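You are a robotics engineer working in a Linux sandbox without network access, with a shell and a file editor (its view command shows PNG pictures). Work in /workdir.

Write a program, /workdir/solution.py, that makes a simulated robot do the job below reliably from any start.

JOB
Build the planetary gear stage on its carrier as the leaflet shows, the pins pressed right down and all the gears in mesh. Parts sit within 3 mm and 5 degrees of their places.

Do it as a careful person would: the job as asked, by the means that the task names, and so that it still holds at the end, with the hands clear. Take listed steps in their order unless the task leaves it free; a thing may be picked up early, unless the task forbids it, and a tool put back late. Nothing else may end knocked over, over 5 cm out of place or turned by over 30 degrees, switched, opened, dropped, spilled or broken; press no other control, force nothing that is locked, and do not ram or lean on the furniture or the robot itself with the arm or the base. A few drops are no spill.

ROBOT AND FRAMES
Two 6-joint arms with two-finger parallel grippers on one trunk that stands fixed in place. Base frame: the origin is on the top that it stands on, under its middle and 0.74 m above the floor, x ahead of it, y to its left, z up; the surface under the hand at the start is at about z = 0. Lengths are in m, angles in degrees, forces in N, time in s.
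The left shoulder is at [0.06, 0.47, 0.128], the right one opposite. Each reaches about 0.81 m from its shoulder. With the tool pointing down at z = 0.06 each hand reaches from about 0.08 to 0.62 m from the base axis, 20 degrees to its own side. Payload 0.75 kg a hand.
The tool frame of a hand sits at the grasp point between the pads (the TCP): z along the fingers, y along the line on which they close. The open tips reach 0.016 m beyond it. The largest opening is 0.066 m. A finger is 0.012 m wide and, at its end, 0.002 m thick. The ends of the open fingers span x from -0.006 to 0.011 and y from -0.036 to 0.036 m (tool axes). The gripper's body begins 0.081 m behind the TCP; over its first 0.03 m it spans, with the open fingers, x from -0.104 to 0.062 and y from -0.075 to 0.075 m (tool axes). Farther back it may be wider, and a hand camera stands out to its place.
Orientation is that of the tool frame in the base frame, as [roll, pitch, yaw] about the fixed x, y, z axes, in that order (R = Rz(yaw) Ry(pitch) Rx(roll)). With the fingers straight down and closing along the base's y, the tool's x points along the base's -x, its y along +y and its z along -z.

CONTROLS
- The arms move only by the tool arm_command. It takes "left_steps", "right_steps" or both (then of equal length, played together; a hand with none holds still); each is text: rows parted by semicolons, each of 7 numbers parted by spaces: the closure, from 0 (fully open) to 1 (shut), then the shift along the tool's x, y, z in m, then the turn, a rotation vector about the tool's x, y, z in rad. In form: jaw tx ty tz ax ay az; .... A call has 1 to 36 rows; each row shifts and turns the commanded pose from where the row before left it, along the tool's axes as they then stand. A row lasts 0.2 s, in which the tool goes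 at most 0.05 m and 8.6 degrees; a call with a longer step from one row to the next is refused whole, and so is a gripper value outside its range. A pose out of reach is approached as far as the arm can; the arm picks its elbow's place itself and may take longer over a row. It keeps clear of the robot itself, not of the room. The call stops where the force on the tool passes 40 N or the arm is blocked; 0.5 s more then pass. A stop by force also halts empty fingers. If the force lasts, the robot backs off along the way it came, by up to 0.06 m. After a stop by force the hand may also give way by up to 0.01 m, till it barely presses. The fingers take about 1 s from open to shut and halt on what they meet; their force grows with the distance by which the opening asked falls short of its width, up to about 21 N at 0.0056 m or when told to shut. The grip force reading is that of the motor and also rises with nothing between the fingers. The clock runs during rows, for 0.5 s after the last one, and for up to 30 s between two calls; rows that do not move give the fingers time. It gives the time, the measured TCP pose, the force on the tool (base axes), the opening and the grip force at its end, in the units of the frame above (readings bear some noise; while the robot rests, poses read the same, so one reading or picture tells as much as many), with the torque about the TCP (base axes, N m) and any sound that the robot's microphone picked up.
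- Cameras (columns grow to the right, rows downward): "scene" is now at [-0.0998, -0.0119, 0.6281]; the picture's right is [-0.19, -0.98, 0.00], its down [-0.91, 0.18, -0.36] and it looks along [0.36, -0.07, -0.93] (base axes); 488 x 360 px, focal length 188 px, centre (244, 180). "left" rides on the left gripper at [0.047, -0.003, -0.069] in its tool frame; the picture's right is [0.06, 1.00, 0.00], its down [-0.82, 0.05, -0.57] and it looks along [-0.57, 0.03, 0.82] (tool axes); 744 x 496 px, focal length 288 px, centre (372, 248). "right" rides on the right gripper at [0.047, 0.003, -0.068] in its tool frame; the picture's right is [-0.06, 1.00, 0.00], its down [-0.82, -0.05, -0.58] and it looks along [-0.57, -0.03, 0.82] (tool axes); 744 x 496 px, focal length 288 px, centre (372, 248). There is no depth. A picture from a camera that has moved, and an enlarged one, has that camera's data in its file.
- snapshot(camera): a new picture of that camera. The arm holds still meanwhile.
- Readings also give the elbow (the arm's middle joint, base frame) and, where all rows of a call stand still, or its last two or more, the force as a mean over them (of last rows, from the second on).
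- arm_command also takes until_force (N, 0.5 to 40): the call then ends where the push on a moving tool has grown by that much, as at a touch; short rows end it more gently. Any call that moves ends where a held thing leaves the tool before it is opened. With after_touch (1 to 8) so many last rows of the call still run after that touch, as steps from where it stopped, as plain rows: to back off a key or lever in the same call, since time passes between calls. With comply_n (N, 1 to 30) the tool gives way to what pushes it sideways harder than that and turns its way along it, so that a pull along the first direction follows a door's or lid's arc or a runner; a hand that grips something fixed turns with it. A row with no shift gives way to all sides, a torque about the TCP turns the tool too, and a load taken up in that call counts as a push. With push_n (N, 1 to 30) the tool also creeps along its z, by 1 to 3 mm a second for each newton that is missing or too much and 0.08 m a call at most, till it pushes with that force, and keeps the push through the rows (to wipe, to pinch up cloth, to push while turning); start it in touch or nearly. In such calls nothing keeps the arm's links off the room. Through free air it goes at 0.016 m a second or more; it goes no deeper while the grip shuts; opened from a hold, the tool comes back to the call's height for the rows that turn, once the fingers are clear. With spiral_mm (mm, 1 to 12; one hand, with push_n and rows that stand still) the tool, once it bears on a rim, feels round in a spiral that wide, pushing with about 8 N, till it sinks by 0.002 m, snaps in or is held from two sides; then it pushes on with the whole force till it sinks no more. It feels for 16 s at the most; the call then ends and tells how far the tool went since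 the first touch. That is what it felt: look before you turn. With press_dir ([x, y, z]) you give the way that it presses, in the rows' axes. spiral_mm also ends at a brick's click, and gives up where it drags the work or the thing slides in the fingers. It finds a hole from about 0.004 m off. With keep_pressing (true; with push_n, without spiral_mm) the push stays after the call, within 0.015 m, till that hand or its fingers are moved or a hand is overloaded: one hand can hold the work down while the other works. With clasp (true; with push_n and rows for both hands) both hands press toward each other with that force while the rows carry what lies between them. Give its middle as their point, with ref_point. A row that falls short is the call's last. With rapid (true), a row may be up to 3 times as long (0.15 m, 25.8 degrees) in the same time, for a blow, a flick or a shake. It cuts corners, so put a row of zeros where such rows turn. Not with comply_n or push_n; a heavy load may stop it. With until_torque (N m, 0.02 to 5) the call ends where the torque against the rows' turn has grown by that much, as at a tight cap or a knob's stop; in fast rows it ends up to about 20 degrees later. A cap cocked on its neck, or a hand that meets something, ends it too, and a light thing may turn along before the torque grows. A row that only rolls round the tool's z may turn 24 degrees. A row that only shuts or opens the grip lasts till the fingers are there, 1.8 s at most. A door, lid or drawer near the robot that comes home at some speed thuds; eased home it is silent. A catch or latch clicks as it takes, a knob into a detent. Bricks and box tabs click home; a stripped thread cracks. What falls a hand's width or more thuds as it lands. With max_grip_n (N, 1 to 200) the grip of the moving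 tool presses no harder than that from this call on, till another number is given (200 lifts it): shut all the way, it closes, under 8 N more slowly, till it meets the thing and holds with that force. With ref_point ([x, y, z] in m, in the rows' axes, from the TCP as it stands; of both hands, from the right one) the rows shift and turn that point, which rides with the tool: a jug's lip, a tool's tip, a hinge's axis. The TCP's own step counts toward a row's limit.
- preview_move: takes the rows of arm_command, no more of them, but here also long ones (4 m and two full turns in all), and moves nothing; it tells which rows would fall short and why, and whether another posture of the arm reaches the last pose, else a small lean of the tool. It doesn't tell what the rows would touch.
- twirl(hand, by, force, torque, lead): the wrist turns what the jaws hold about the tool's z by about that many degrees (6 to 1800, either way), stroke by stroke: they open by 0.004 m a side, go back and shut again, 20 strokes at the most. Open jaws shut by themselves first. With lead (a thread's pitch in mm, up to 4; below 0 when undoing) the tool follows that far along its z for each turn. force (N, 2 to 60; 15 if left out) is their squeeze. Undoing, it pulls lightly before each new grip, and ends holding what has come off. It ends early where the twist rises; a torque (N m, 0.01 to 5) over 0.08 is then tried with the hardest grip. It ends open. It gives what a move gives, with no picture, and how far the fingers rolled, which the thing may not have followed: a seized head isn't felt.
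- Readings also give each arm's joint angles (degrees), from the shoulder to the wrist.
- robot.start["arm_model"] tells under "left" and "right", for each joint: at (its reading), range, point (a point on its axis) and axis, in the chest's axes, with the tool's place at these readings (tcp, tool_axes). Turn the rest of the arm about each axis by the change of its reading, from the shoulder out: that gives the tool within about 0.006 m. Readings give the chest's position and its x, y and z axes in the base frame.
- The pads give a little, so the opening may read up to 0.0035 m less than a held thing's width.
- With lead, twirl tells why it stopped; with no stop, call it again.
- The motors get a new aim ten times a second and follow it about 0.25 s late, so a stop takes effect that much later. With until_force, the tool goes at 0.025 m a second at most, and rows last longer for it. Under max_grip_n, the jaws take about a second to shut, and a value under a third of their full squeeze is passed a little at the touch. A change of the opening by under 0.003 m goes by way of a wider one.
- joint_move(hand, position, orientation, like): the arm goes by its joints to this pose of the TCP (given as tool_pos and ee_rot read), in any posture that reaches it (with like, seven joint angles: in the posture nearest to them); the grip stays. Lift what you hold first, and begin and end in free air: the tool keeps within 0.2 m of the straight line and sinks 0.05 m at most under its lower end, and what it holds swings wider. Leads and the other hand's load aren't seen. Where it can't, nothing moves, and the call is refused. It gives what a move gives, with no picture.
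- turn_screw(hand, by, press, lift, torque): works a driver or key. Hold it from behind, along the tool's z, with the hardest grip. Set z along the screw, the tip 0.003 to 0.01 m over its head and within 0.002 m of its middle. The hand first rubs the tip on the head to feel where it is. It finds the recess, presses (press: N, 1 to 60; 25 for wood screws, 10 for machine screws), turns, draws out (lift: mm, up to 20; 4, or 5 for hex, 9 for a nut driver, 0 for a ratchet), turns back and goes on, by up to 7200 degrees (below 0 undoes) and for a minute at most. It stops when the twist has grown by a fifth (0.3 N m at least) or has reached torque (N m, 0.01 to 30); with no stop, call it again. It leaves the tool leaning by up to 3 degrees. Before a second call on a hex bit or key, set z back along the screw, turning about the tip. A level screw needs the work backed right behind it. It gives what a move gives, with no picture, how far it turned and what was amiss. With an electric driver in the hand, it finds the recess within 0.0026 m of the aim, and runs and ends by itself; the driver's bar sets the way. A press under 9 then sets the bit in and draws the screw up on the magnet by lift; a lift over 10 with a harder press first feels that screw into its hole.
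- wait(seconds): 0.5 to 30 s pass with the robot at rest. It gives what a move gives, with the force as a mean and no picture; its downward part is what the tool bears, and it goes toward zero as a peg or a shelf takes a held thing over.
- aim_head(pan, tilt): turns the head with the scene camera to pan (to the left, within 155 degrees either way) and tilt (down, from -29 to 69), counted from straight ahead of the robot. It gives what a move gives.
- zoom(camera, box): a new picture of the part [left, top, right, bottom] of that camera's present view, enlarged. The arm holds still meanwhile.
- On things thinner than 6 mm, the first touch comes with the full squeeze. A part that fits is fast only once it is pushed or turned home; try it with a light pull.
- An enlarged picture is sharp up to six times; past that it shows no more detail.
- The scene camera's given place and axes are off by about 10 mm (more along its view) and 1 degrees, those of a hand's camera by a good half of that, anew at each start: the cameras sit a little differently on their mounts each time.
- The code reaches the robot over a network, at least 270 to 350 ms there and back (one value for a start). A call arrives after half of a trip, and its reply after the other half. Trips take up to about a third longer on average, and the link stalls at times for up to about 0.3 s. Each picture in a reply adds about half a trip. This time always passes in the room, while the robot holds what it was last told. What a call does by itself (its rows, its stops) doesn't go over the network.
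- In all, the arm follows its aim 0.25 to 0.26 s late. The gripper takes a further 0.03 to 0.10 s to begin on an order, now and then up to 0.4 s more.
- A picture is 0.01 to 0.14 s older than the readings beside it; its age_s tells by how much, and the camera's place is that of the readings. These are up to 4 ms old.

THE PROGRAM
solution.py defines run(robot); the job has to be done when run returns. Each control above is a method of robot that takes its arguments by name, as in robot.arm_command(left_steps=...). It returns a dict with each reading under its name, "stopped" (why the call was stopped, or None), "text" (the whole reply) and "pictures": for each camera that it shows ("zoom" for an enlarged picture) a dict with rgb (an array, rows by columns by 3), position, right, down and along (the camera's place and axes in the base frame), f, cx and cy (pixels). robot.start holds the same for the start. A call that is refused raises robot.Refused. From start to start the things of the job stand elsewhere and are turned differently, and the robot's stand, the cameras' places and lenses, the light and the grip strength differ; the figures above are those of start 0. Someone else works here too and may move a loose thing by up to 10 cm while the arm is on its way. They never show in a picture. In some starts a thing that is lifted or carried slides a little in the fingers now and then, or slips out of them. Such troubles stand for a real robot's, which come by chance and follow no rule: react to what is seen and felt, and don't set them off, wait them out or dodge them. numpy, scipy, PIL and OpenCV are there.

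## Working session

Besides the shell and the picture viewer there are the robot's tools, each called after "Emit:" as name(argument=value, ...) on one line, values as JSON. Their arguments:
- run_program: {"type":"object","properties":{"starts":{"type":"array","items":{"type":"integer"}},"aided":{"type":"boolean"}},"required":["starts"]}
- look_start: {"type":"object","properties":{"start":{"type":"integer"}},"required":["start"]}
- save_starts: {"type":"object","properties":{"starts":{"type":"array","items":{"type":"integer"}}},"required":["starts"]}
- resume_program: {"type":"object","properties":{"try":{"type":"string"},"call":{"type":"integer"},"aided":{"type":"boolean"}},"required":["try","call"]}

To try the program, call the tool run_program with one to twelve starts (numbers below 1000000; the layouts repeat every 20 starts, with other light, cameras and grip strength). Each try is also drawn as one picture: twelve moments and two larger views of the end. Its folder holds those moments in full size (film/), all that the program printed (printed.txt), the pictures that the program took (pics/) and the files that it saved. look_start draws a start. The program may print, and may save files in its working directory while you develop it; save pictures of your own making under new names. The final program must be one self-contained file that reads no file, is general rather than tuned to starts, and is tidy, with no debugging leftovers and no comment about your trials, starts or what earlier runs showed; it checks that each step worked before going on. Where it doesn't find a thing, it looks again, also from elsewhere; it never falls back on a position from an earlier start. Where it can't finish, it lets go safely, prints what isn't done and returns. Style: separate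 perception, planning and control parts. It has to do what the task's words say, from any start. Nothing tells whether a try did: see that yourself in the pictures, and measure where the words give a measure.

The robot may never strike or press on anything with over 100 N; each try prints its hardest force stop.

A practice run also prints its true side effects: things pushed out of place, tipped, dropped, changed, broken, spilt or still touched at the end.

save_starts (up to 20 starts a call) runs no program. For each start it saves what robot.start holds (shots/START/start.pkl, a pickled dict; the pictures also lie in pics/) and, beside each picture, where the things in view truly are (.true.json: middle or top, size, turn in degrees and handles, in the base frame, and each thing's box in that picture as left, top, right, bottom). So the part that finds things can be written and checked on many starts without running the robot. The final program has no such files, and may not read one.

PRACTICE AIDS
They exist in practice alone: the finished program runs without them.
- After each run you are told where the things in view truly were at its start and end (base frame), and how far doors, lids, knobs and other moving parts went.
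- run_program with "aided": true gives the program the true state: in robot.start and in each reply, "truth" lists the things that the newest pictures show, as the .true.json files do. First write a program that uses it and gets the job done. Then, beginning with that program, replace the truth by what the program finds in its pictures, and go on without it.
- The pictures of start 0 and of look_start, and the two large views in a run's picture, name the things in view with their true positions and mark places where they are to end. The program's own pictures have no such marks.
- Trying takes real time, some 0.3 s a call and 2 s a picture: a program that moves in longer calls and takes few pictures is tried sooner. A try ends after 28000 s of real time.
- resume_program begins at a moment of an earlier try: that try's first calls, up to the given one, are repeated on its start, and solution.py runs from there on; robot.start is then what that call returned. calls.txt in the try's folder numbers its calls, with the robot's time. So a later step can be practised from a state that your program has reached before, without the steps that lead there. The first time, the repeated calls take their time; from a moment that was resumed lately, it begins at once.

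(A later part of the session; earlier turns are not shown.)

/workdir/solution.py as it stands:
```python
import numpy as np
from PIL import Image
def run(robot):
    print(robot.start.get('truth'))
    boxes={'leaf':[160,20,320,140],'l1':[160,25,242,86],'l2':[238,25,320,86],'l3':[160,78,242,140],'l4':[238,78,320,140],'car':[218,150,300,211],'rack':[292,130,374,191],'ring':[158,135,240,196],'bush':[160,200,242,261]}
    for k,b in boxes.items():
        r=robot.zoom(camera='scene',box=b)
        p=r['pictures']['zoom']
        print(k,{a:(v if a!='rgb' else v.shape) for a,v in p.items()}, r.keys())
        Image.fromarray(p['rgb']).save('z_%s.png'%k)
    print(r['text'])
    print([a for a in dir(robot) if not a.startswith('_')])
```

Emit:
run_program(starts=[1], aided=true)

```text
start 1: the program ran to its end; ended at 6 s after 9 calls; force stops 0; side effects: none; picture: runs/003_start1/film.png
truly, at the start (base frame, m): flanged bronze bush middle [0.014, 0.125, 0.008], turned -90.0 degrees; planet gear middle [0.013, -0.097, 0.007], turned -74.0 degrees; flanged bronze bush middle [-0.035, 0.134, 0.008], turned -53.0 degrees; planet gear middle [0.155, -0.215, 0.007], turned -91.0 degrees; flanged bronze bush middle [0.02, 0.169, 0.008], turned -110.0 degrees; planet gear middle [0.09, -0.25, 0.007], turned -43.0 degrees; sun gear shaft middle [0.215, -0.389, 0.036], turned -90.0 degrees; carrier plate middle [0.219, 0.238, 0.01], turned -95.0 degrees; ring gear middle [0.227, 0.1, 0.007], turned -101.0 degrees; planet pin middle [0.215, -0.251, 0.024], turned -90.0 degrees; planet pin middle [0.215, -0.293, 0.024], turned -90.0 degrees; planet pin middle [0.215, -0.335, 0.024], turned -90.0 degrees; steel parts dish middle [0.495, 0.43,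 0.021], turned -90.0 degrees; paint brush middle [0.515, -0.51, 0.008], turned -76.0 degrees
truly, at the end (base frame, m): flanged bronze bush middle [0.014, 0.125, 0.008], turned -90.0 degrees; planet gear middle [0.013, -0.097, 0.007], turned -74.0 degrees; flanged bronze bush middle [-0.035, 0.134, 0.008], turned -53.0 degrees; planet gear middle [0.155, -0.215, 0.007], turned -91.0 degrees; flanged bronze bush middle [0.02, 0.169, 0.008], turned -110.0 degrees; planet gear middle [0.09, -0.25, 0.007], turned -43.0 degrees; sun gear shaft middle [0.215, -0.389, 0.036], turned -90.0 degrees; carrier plate middle [0.219, 0.238, 0.01], turned -95.0 degrees; ring gear middle [0.227, 0.1, 0.007], turned -101.0 degrees; planet pin middle [0.215, -0.251, 0.024], turned -90.0 degrees; planet pin middle [0.215, -0.293, 0.024], turned -90.0 degrees; planet pin middle [0.215, -0.335, 0.024], turned -90.0 degrees; steel parts dish middle [0.495, 0.43, 0.021], turned -90.0 degrees; paint brush middle [0.515, -0.51, 0.008], turned -76.0 degrees
 0.015 , -0.3624]), 'along': array([ 0.3623, -0.0058, -0.932 ]), 'f': 1109.7, 'cx': 37.4, 'cy': 914.8, 'age_s': 0.052, 'rgb': (360, 488, 3)} dict_keys(['stopped', 'text', '5.90 times; it has an f, cx and cy of its own', 'truth', 'pictures'])
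l3 {'position': array([-0.0986, -0.001 ,  0.6281]), 'right': array([-0.0161, -0.9999,  0.    ]), 'down': array([-0.9319,  0.015 , -0.3624]), 'along': array([ 0.3623, -0.0058, -0.932 ]), 'f': 1091.8, 'cx': 493.7, 'cy': 592.3, 'age_s': 0.031, 'rgb': (360, 488, 3)} dict_keys(['stopped', 'text', '5.81 times; it has an f, cx and cy of its own', 'truth', 'pictures'])
l4 {'position': array([-0.0986, -0.001 ,  0.6281]), 'right': array([-0.0161, -0.9999,  0.    ]), 'down': array([-0.9319,  0.015 , -0.3624]), 'along': array([ 0.3623, -0.0058, -0.932 ]), 'f': 1091.8, 'cx': 40.8, 'cy': 592.3, 'age_s': 0.044, 'rgb': (360, 488, 3)} dict_keys(['stopped', 'text', '5.81 times; it has an f, cx and cy of its own', 'truth', 'pictures'])
car {'position': array([-0.0986, -0.001 ,  0.6281]), 'right': array([-0.0161, -0.9999,  0.    ]), 'down': array([-0.9319,  0.015 , -0.3624]), 'along': array([ 0.3623, -0.0058, -0.932 ]), 'f': 1109.7, 'cx': 155.5, 'cy': 177.0, 'age_s': 0.039, 'rgb': (360, 488, 3)} dict_keys(['stopped', 'text', '5.90 times; it has an f, cx and cy of its own', 'truth', 'pictures'])
rack {'position': array([-0.0986, -0.001 ,  0.6281]), 'right': array([-0.0161, -0.9999,  0.    ]), 'down': array([-0.9319,  0.015 , -0.3624]), 'along': array([ 0.3623, -0.0058, -0.932 ]), 'f': 1109.7, 'cx': -281.2, 'cy': 295.1, 'age_s': 0.028, 'rgb': (360, 488, 3)} dict_keys(['stopped', 'text', '5.90 times; it has an f, cx and cy of its own', 'truth', 'pictures'])
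ring {'position': array([-0.0986, -0.001 ,  0.6281]), 'right': array([-0.0161, -0.9999,  0.    ]), 'down': array([-0.9319,  0.015 , -0.3624]), 'along': array([ 0.3623, -0.0058, -0.932 ]), 'f': 1109.7, 'cx': 509.6, 'cy': 265.6, 'age_s': 0.024, 'rgb': (360, 488, 3)} dict_keys(['stopped', 'text', '5.90 times; it has an f, cx and cy of its own', 'truth', 'pictures'])
bush {'position': array([-0.0986, -0.001 ,  0.6281]), 'right': array([-0.0161, -0.9999,  0.    ]), 'down': array([-0.9319,  0.015 , -0.3624]), 'along': array([ 0.3623, -0.0058, -0.932 ]), 'f': 1109.7, 'cx': 497.8, 'cy': -118.0, 'age_s': 0.04, 'rgb': (360, 488, 3)} dict_keys(['stopped', 'text', '5.90 times; it has an f, cx and cy of its own', 'truth', 'pictures'])
5.90 times; it has an f, cx and cy of its own
['Refused', 'start']
```

```bash
cd /workdir; ls -R runs/003_start1; cd runs/003_start1; cat calls.txt; python3 - <<'E'
from PIL import Image
import glob
def mont(ns,out,cols,sc=1):
    ims=[Image.open(glob.glob('**/z_%s.png'%n,recursive=True)[0]) for n in ns]
    w,h=488*sc,360*sc
    M=Image.new('RGB',(w*cols,h*((len(ims)+cols-1)//cols)))
    for i,im in enumerate(ims): M.paste(im.resize((im.width*sc,im.height*sc),Image.LANCZOS),((i%cols)*w,(i//cols)*h))
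    M.save(out)
mont(['l1','l2','l3','l4'],'/workdir/pics/leaf.png',2,2)
mont(['car','rack','ring','bush'],'/workdir/pics/parts.png',2,2)
E
```

```text
runs/003_start1:
calls.txt
film
film.png
pics
printed.txt
solution.py
z_bush.png
z_car.png
z_l1.png
z_l2.png
z_l3.png
z_l4.png
z_leaf.png
z_rack.png
z_ring.png

runs/003_start1/film:
00_0s.png
01_0s.png
02_0s.png
03_5s.png
04_5s.png
05_5s.png
06_5s.png
07_5s.png
08_5s.png
09_6s.png
10_6s.png
11_6s.png

runs/003_start1/pics:
000_left.json
000_left.png
000_right.json
000_right.png
000_scene.json
000_scene.png
001_zoom.json
001_zoom.png
002_zoom.json
002_zoom.png
003_zoom.json
003_zoom.png
004_zoom.json
004_zoom.png
005_zoom.json
005_zoom.png
006_zoom.json
006_zoom.png
007_zoom.json
007_zoom.png
008_zoom.json
008_zoom.png
009_zoom.json
009_zoom.png
1 0.2 s zoom
2 0.8 s zoom
3 1.5 s zoom
4 2.1 s zoom
5 2.7 s zoom
6 3.2 s zoom
7 3.9 s zoom
8 4.5 s zoom
9 5.2 s zoom
```

View /workdir/pics/leaf.png

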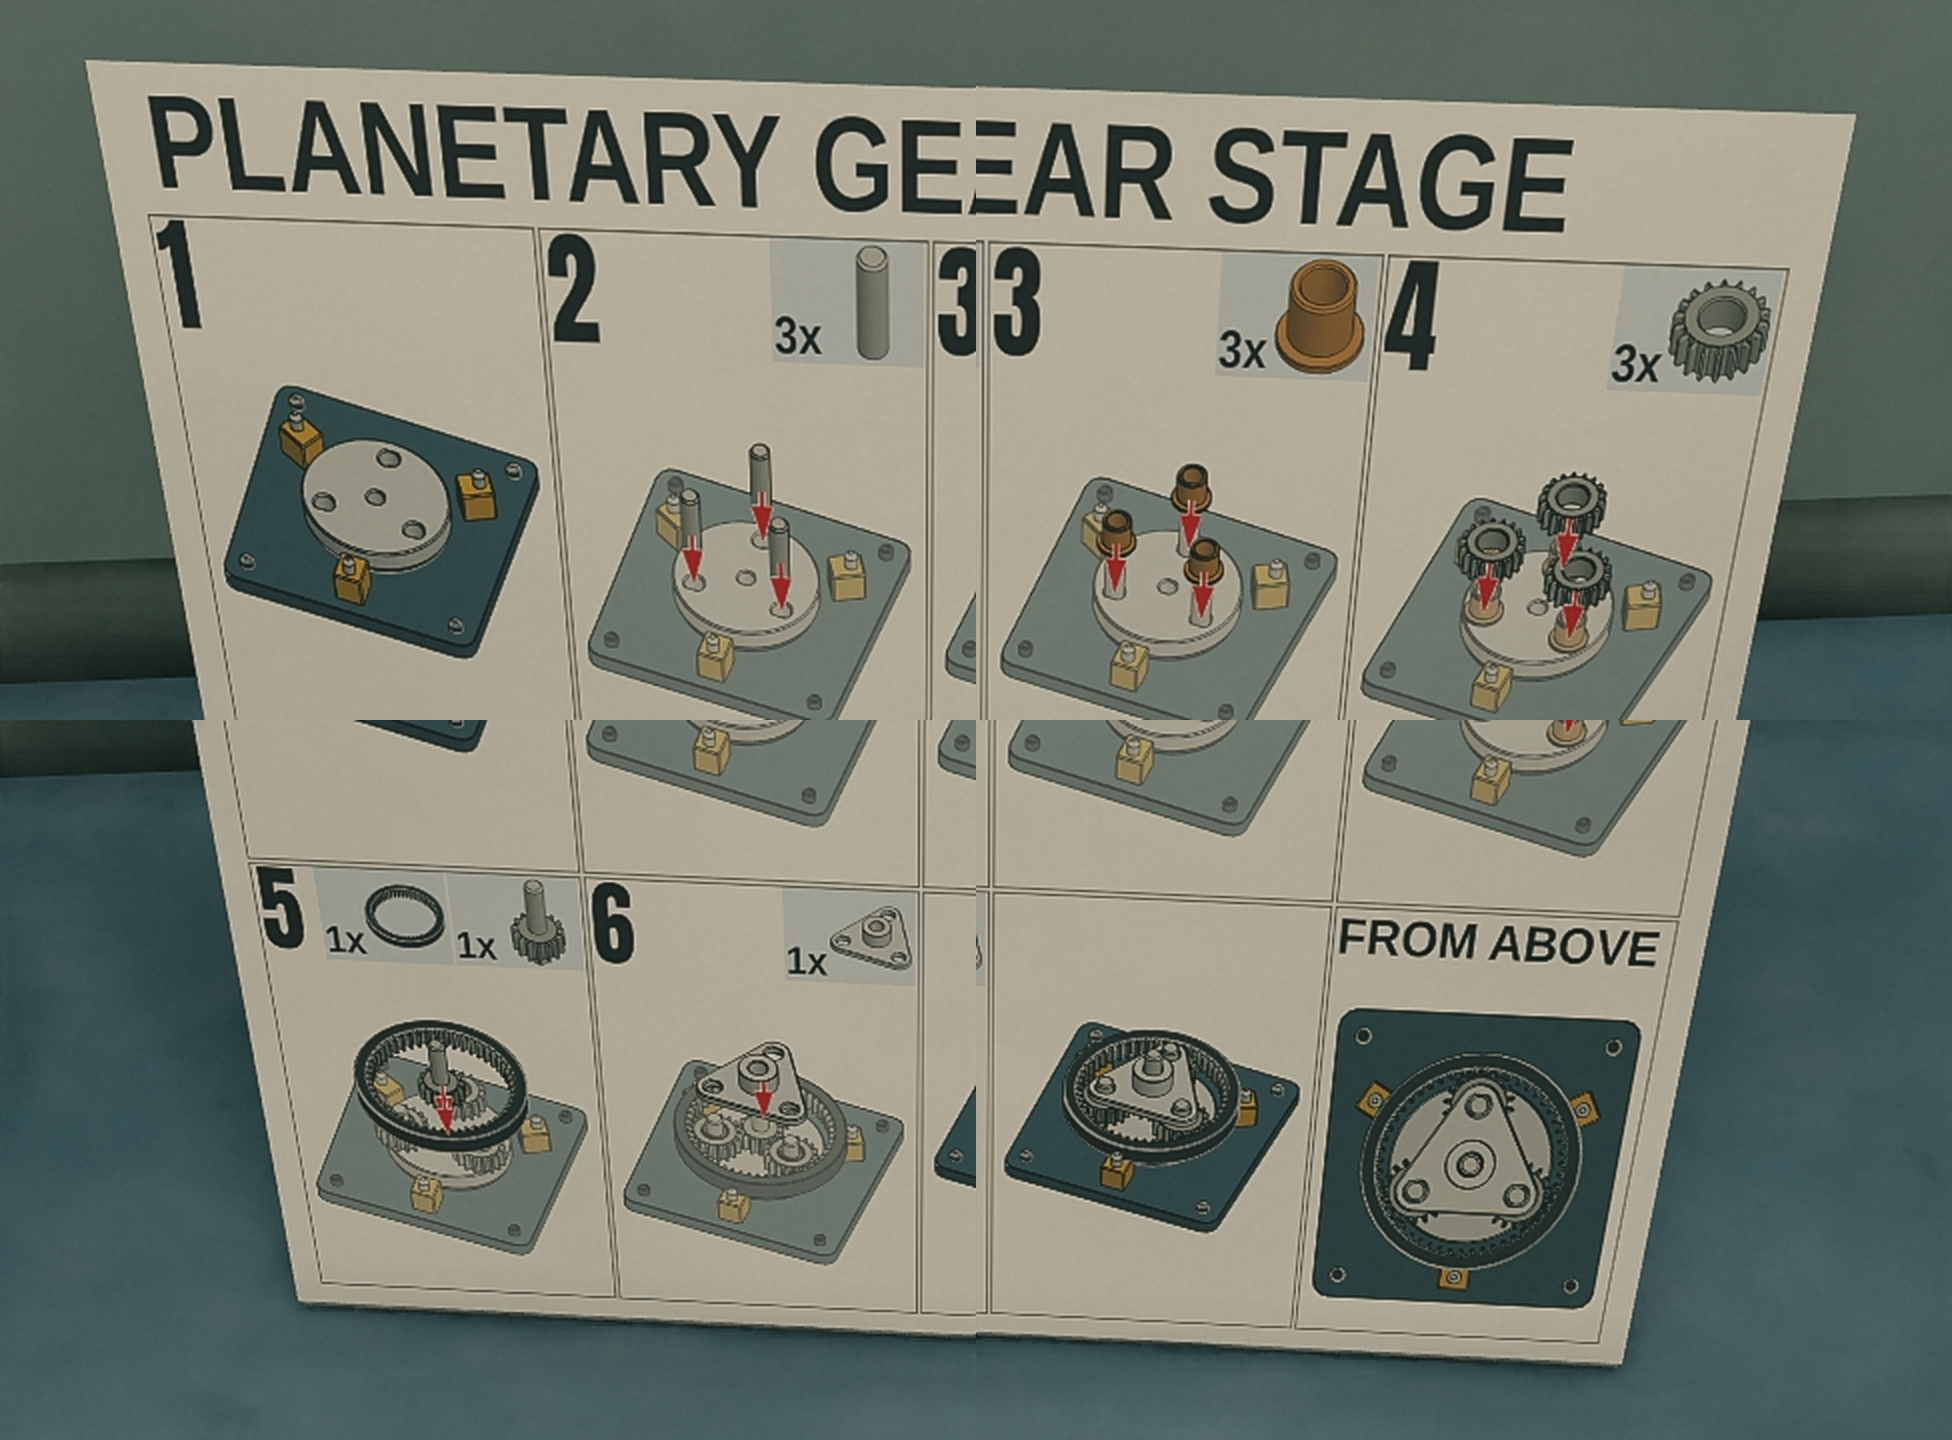

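View /workdir/pics/parts.png

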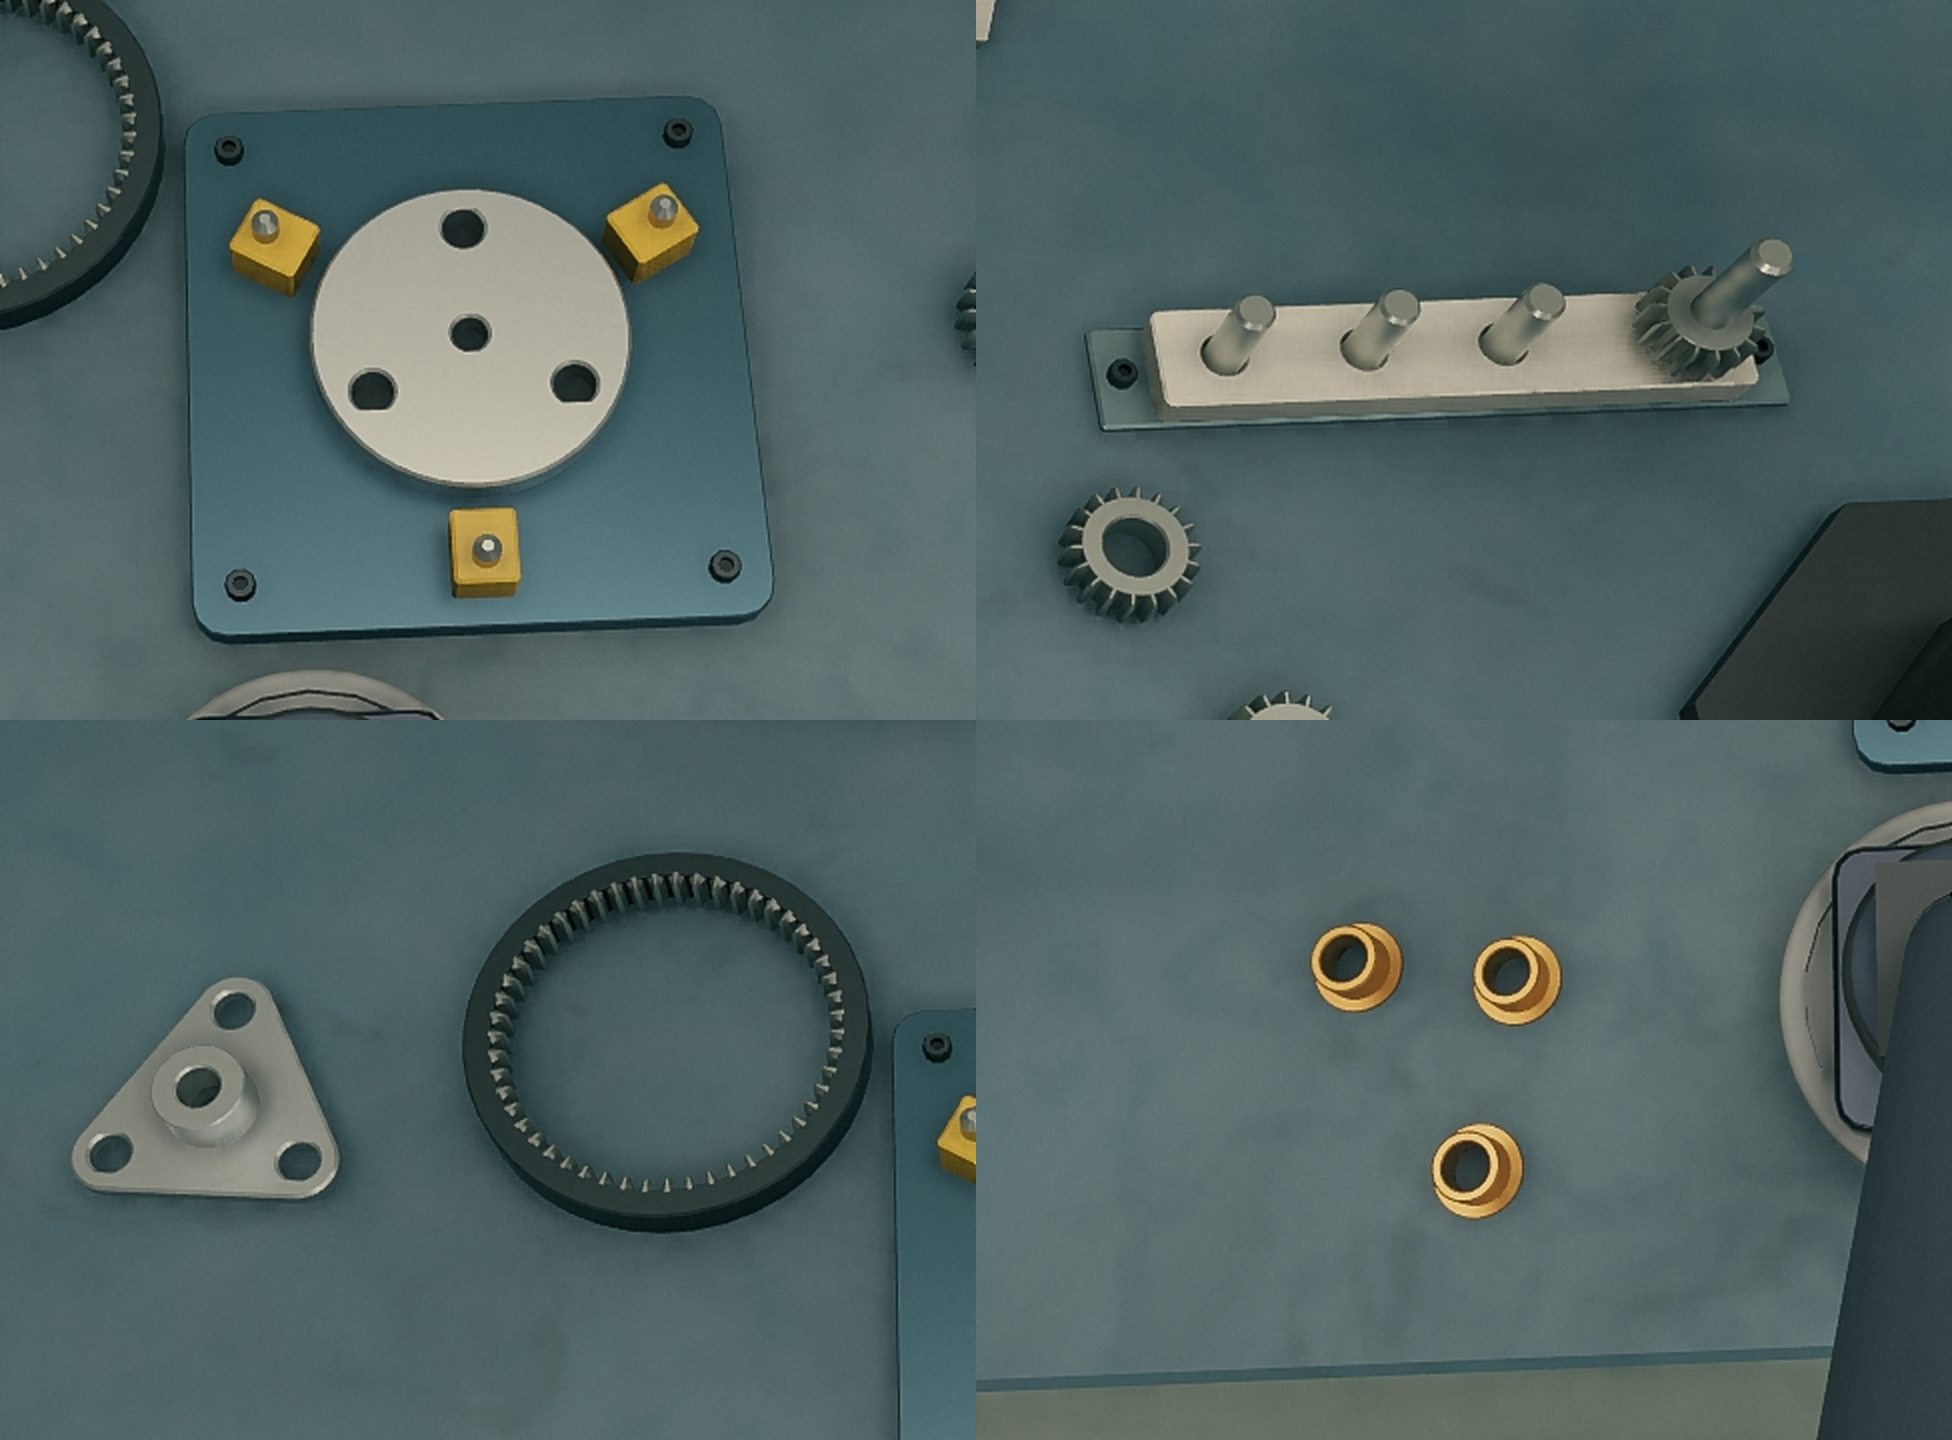

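View /workdir/runs/003_start1/film.png

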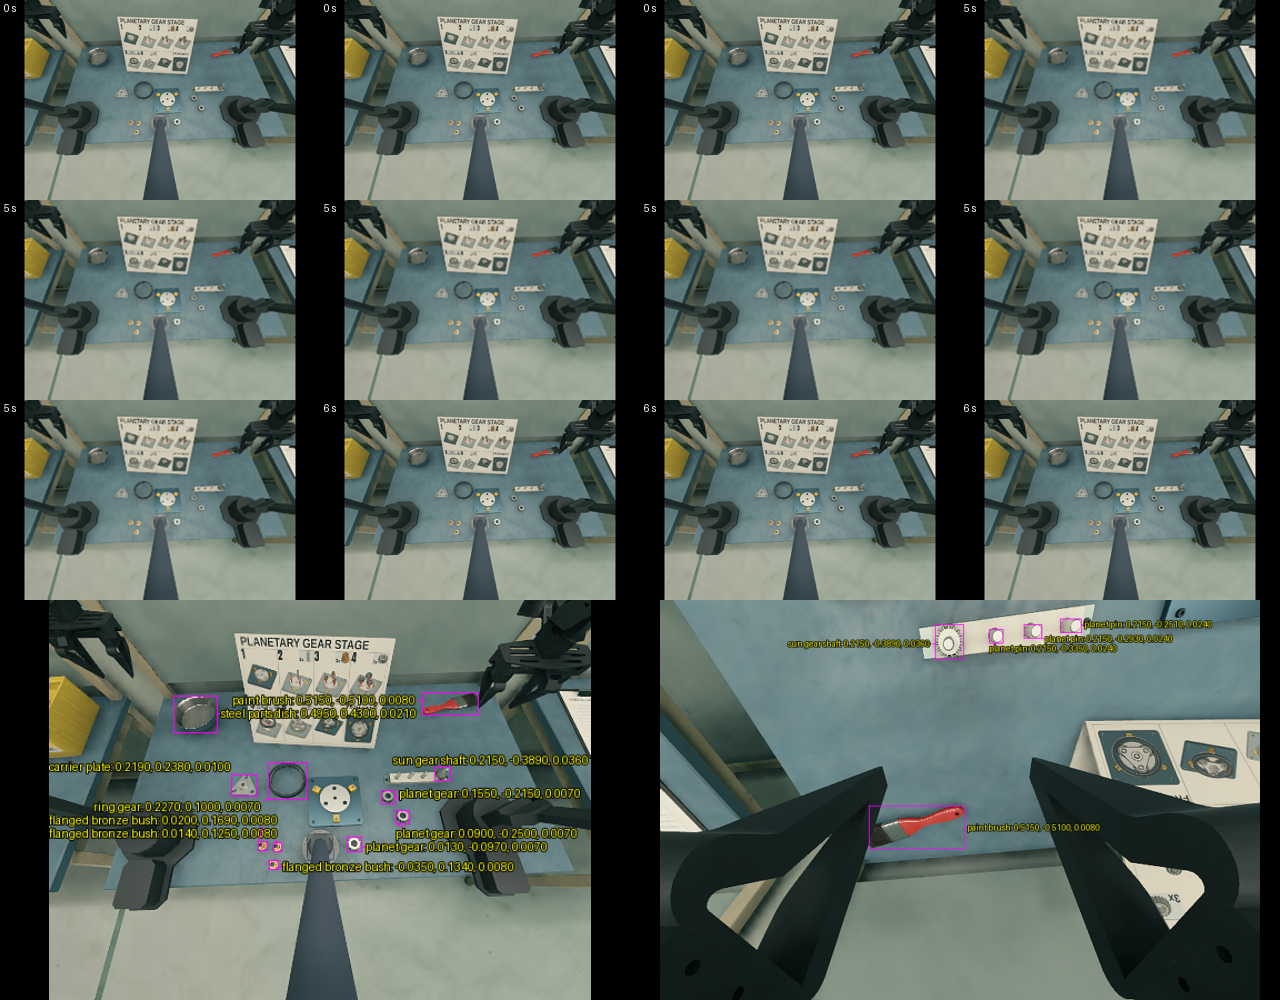

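```bash
cd /workdir; python3 - <<'E'
from PIL import Image, ImageDraw
import pickle
for part in range(2):
    M=Image.new('RGB',(488*4,360*3))
    for j in range(12):
        i=part*12+j
        if i>=20: break
        s=pickle.load(open(f'shots/{i}/start.pkl','rb'))
        im=Image.fromarray(s['pictures']['scene']['rgb'])
        ImageDraw.Draw(im).text((5,5),str(i),fill='red')
        M.paste(im,((j%4)*488,(j//4)*360))
        p=s['pictures']['scene']
        print(i,s['head pan, tilt'],p['position'],p['f'],s['left_tool_pos'],s['right_tool_pos'],s['left_ee_rot'],s['right_ee_rot'],s['pictures']['left']['f'],s['pictures']['right']['f'])
    M.save(f'pics/all{part}.png')
E
```

```text
0 [-11.2, 68.8] [-0.0998 -0.0119  0.6281] 187.5 [0.3963, 0.4704, 0.267] [0.3773, -0.4351, 0.2728] [-179.9, -0.8, 180.0] [180.0, -0.8, -179.9] 287.6 287.6
1 [-0.9, 68.8] [-0.0986 -0.001   0.6281] 188.0 [0.3966, 0.4696, 0.2743] [0.2546, -0.3907, 0.2798] [179.8, -0.7, -180.0] [-179.7, -0.6, -180.0] 287.6 287.6
2 [12.1, 62.5] [-0.0908  0.0148  0.6354] 183.9 [0.3955, 0.4698, 0.2035] [0.3269, -0.3607, 0.3152] [179.9, -0.7, -180.0] [-179.6, -0.7, -179.9] 287.6 287.6
3 [-1.8, 68.8] [-0.0986 -0.002   0.6281] 194.1 [0.3961, 0.4698, 0.2775] [0.2417, -0.3737, 0.2831] [179.9, -0.9, -179.9] [-179.8, -0.5, -179.9] 287.6 287.6
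4 [-1.5, 66.5] [-0.0953 -0.0017  0.6305] 188.9 [0.3953, 0.4707, 0.2032] [0.3276, -0.3735, 0.307] [-179.9, -0.8, 180.0] [-179.9, -0.7, -179.9] 287.6 287.6
5 [4.5, 68.8] [-0.0988  0.0048  0.6281] 242.5 [0.3958, 0.4698, 0.2496] [0.2946, -0.4305, 0.2563] [179.9, -0.9, 179.8] [-179.8, -0.5, -179.9] 287.6 287.6
6 [-4.5, 68.8] [-0.0988 -0.0049  0.6281] 243.3 [0.3953, 0.4708, 0.2035] [0.3023, -0.3269, 0.3426] [-179.9, -0.8, -179.9] [-179.6, -0.6, -179.9] 287.6 287.6
7 [3.1, 68.8] [-0.0987  0.0033  0.6282] 223.0 [0.3954, 0.4711, 0.2033] [0.2955, -0.3391, 0.3201] [-180.0, -0.7, 180.0] [-179.8, -0.7, -179.9] 287.6 287.6
8 [-2.0, 68.8] [-0.0986 -0.0021  0.6281] 227.8 [0.3958, 0.4712, 0.2498] [0.2587, -0.3651, 0.255] [-180.0, -0.8, -180.0] [-179.7, -0.5, -179.9] 287.6 287.6
9 [13.3, 66.4] [-0.0968  0.015   0.6307] 201.7 [0.2882, 0.0086, 0.2209] [0.3826, -0.4216, 0.2522] [179.1, -0.4, 179.8] [-179.8, -0.6, -179.9] 287.6 287.6
10 [5.9, 68.8] [-0.0989  0.0063  0.6281] 230.0 [0.3967, 0.4697, 0.2922] [0.3269, -0.3506, 0.2975] [179.9, -0.8, 180.0] [-179.6, -0.6, -179.9] 287.6 287.6
11 [5.9, 68.8] [-0.0953  0.0065  0.6187] 246.1 [0.2883, -0.0022, 0.2207] [0.2849, -0.3065, 0.3436] [179.1, -0.4, 179.7] [-179.5, -0.5, -179.9] 287.6 287.6
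12 [-4.2, 66.0] [-0.0945 -0.0048  0.6312] 186.8 [0.3953, 0.4699, 0.2035] [0.2712, -0.3191, 0.351] [179.9, -0.8, 179.8] [-179.5, -0.6, -179.9] 287.6 287.6
13 [7.2, 68.8] [-0.0991  0.0077  0.6281] 195.3 [0.3957, 0.4711, 0.2372] [0.2792, -0.3674, 0.2447] [-180.0, -0.9, -179.9] [-179.7, -0.5, -179.9] 287.6 287.6
14 [5.8, 68.8] [-0.0989  0.0062  0.6281] 189.0 [0.3962, 0.4709, 0.2628] [0.3801, -0.4639, 0.2684] [180.0, -0.8, 180.0] [-179.8, -0.9, -179.9] 287.6 287.6
15 [6.2, 68.8] [-0.099   0.0066  0.6281] 203.8 [0.3955, 0.4708, 0.203] [0.2903, -0.3012, 0.3219] [-179.9, -0.8, -179.9] [-179.5, -0.5, -179.8] 287.6 287.6
16 [-14.4, 62.4] [-0.0914 -0.0177  0.6355] 221.4 [0.3047, 0.1786, 0.2427] [0.3484, -0.059, 0.2213] [179.3, -0.6, 179.8] [-179.2, -0.6, -179.8] 287.6 287.6
17 [-3.5, 67.3] [-0.0965 -0.0039  0.6297] 238.5 [0.397, 0.4706, 0.2737] [0.3351, -0.4001, 0.2793] [-179.9, -0.7, 180.0] [-179.8, -0.7, 180.0] 287.6 287.6
18 [-7.5, 68.8] [-0.0991 -0.0079  0.6281] 232.1 [0.3958, 0.471, 0.242] [0.3151, -0.4455, 0.2478] [-180.0, -0.9, -180.0] [-179.9, -0.6, -180.0] 287.6 287.6
19 [-6.4, 68.7] [-0.099  -0.0069  0.6281] 252.8 [0.3954, 0.471, 0.2458] [0.3088, -0.4778, 0.2507] [180.0, -0.9, -180.0] [179.8, -0.7, -180.0] 287.6 287.6
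```

View /workdir/pics/all0.png

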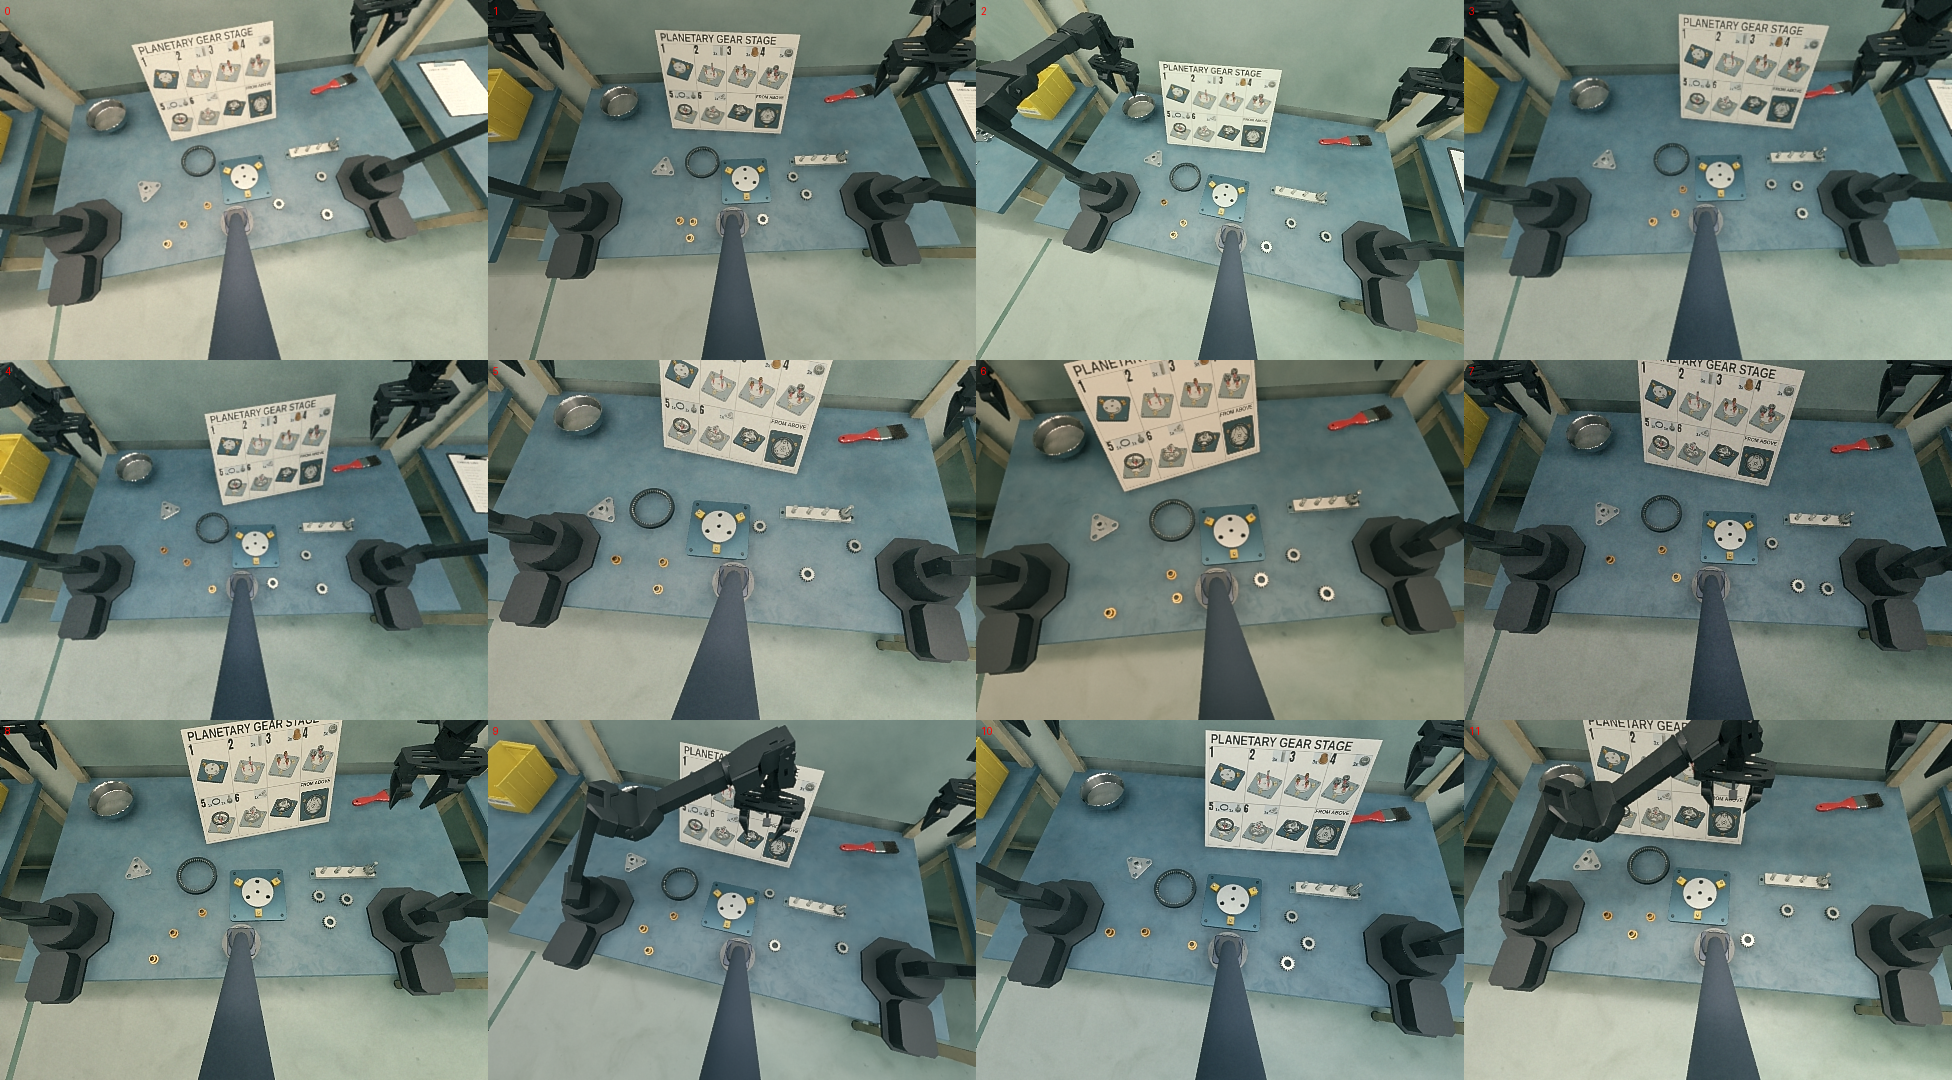

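View /workdir/pics/all1.png

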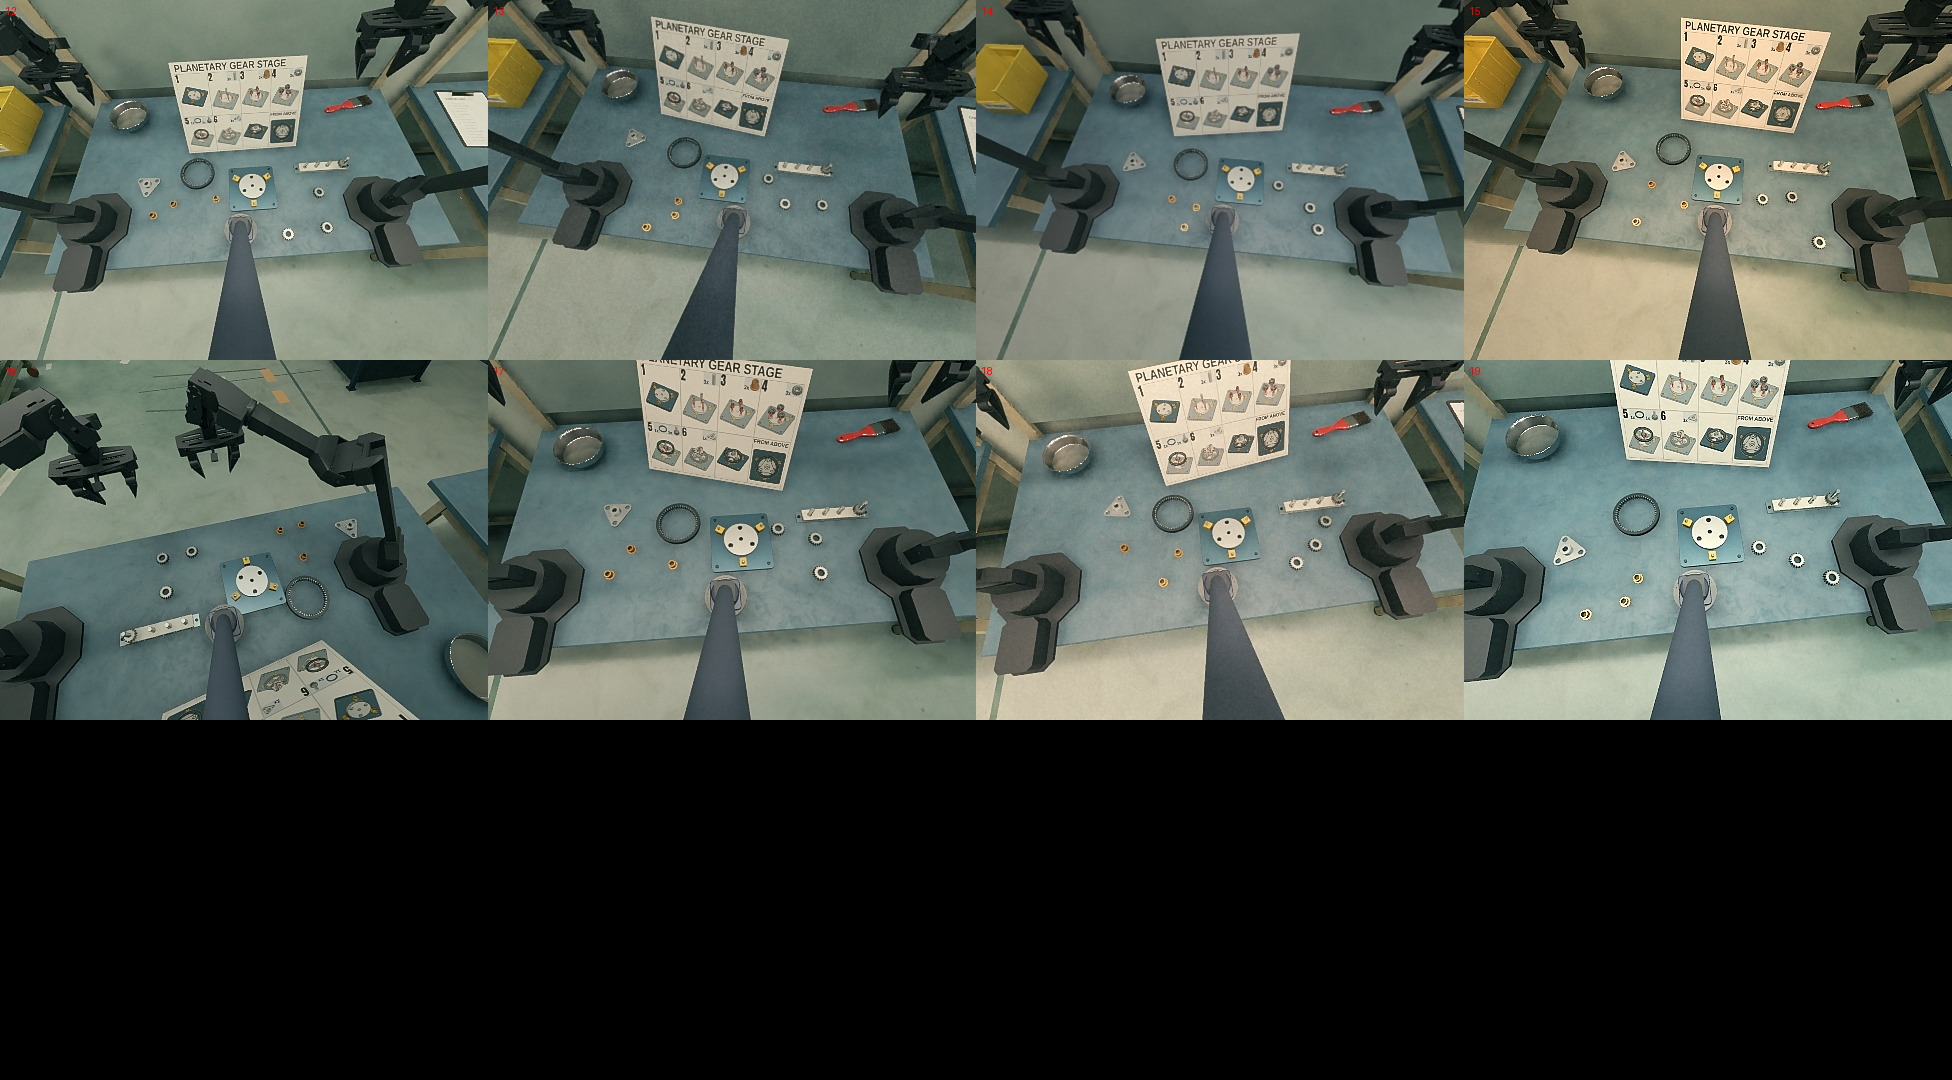

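```bash
cd /workdir; mkdir -p dev; cat > dev/base.py <<'E'
import numpy as np, pickle, time
from scipy.spatial.transform import Rotation as Rot
from PIL import Image
LOG=[]
def log(tag,r):
    d={k:v for k,v in r.items() if k!='pictures'}
    d['pictures']={c:dict(p) for c,p in r.get('pictures',{}).items()}
    LOG.append((tag,d))
def dump():
    pickle.dump(LOG,open('log.pkl','wb'))
def pose(r,h):
    return np.array(r[h+'_tool_pos']),Rot.from_euler('xyz',r[h+'_ee_rot'],degrees=True).as_matrix()
def down(yaw):
    return Rot.from_euler('xyz',[180,0,180+yaw],degrees=True).as_matrix()
def rows(p0,R0,p1,R1,jaw,step=0.03,ang=7):
    rv=Rot.from_matrix(R0.T@R1).as_rotvec()
    n=max(1,int(np.ceil(max(np.linalg.norm(p1-p0)/step,np.degrees(np.linalg.norm(rv))/ang))))
    out=[];R=R0
    for i in range(n):
        t=R.T@(p1-p0)/n
        out.append([jaw,*t,*(rv/n)])
        R=R@Rot.from_rotvec(rv/n).as_matrix()
    return out
def txt(rs): return '; '.join(' '.join('%.6f'%v for v in r) for r in rs)
class Arm:
    def __init__(s,robot,h):
        s.robot=robot;s.h=h;s.p,s.R=pose(robot.start,h);s.jaw=0
    def go(s,p,R=None,jaw=None,still=0,step=0.03,tag='go',**kw):
        p=np.array(p,float);R=s.R if R is None else R
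        if jaw is not None:s.jaw=jaw
        rs=rows(s.p,s.R,p,R,s.jaw,step)+[[s.jaw,0,0,0,0,0,0]]*still
        t=time.time()
        r=s.robot.arm_command(**{s.h+'_steps':txt(rs)},**kw)
        s.p,s.R=p,R
        q,Q=pose(r,s.h)
        print(tag,'cmd',np.round(p,4),'err mm',np.round((q-p)*1e3,1),'rot',np.round(np.degrees(Rot.from_matrix(Q@R.T).as_rotvec()),2),'F',r[s.h+'_force'],'w',r[s.h+'_gripper_width'],r['stopped'],list(r['pictures']),'%.1fs'%(time.time()-t),r['clock'])
        r['cmd']=(p,R);log(tag,r);s.r=r
        return r
E
cat dev/base.py > solution.py; cat >> solution.py <<'E'
def run(robot):
    log('start',robot.start)
    a=Arm(robot,'right')
    r=a.go([0.2,-0.2,0.2],down(45))
    print(r['text'])
    r=a.go([0.14,-0.04,0.16],down(90))
    r=robot.snapshot(camera='right');log('s',r);print(r['text'])
    r=robot.snapshot(camera='scene');log('s',r)
    r=a.go([0.14,-0.04,0.10],down(90))
    r=robot.snapshot(camera='right');log('s',r)
    r=a.go([0.14,-0.04,0.10],down(90),jaw=0.8,still=5)
    r=robot.snapshot(camera='right');log('s',r)
    r=robot.zoom(camera='right',box=[272,170,472,304]);log('z',r)
    for i in range(6): a.go(a.p+[0.001,0,0])
    for i in range(6): a.go(a.p-[0.001,0,0])
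    for i in range(6): a.go(a.p+[0,0.001,0])
    for i in range(6): a.go(a.p-[0,0.001,0])
    for i in range(6): a.go(a.p+[0,0,0.001])
    for i in range(6): a.go(a.p-[0,0,0.001])
    r=robot.preview_move(right_steps=txt(rows(a.p,a.R,np.array([0.013,-0.097,0.03]),down(90),0)));print(r)
    r=a.go([0.14,-0.04,0.16],down(180),jaw=0)
    r=robot.snapshot(camera='right');log('s',r)
    dump()
E
```

```text
(no output)
```

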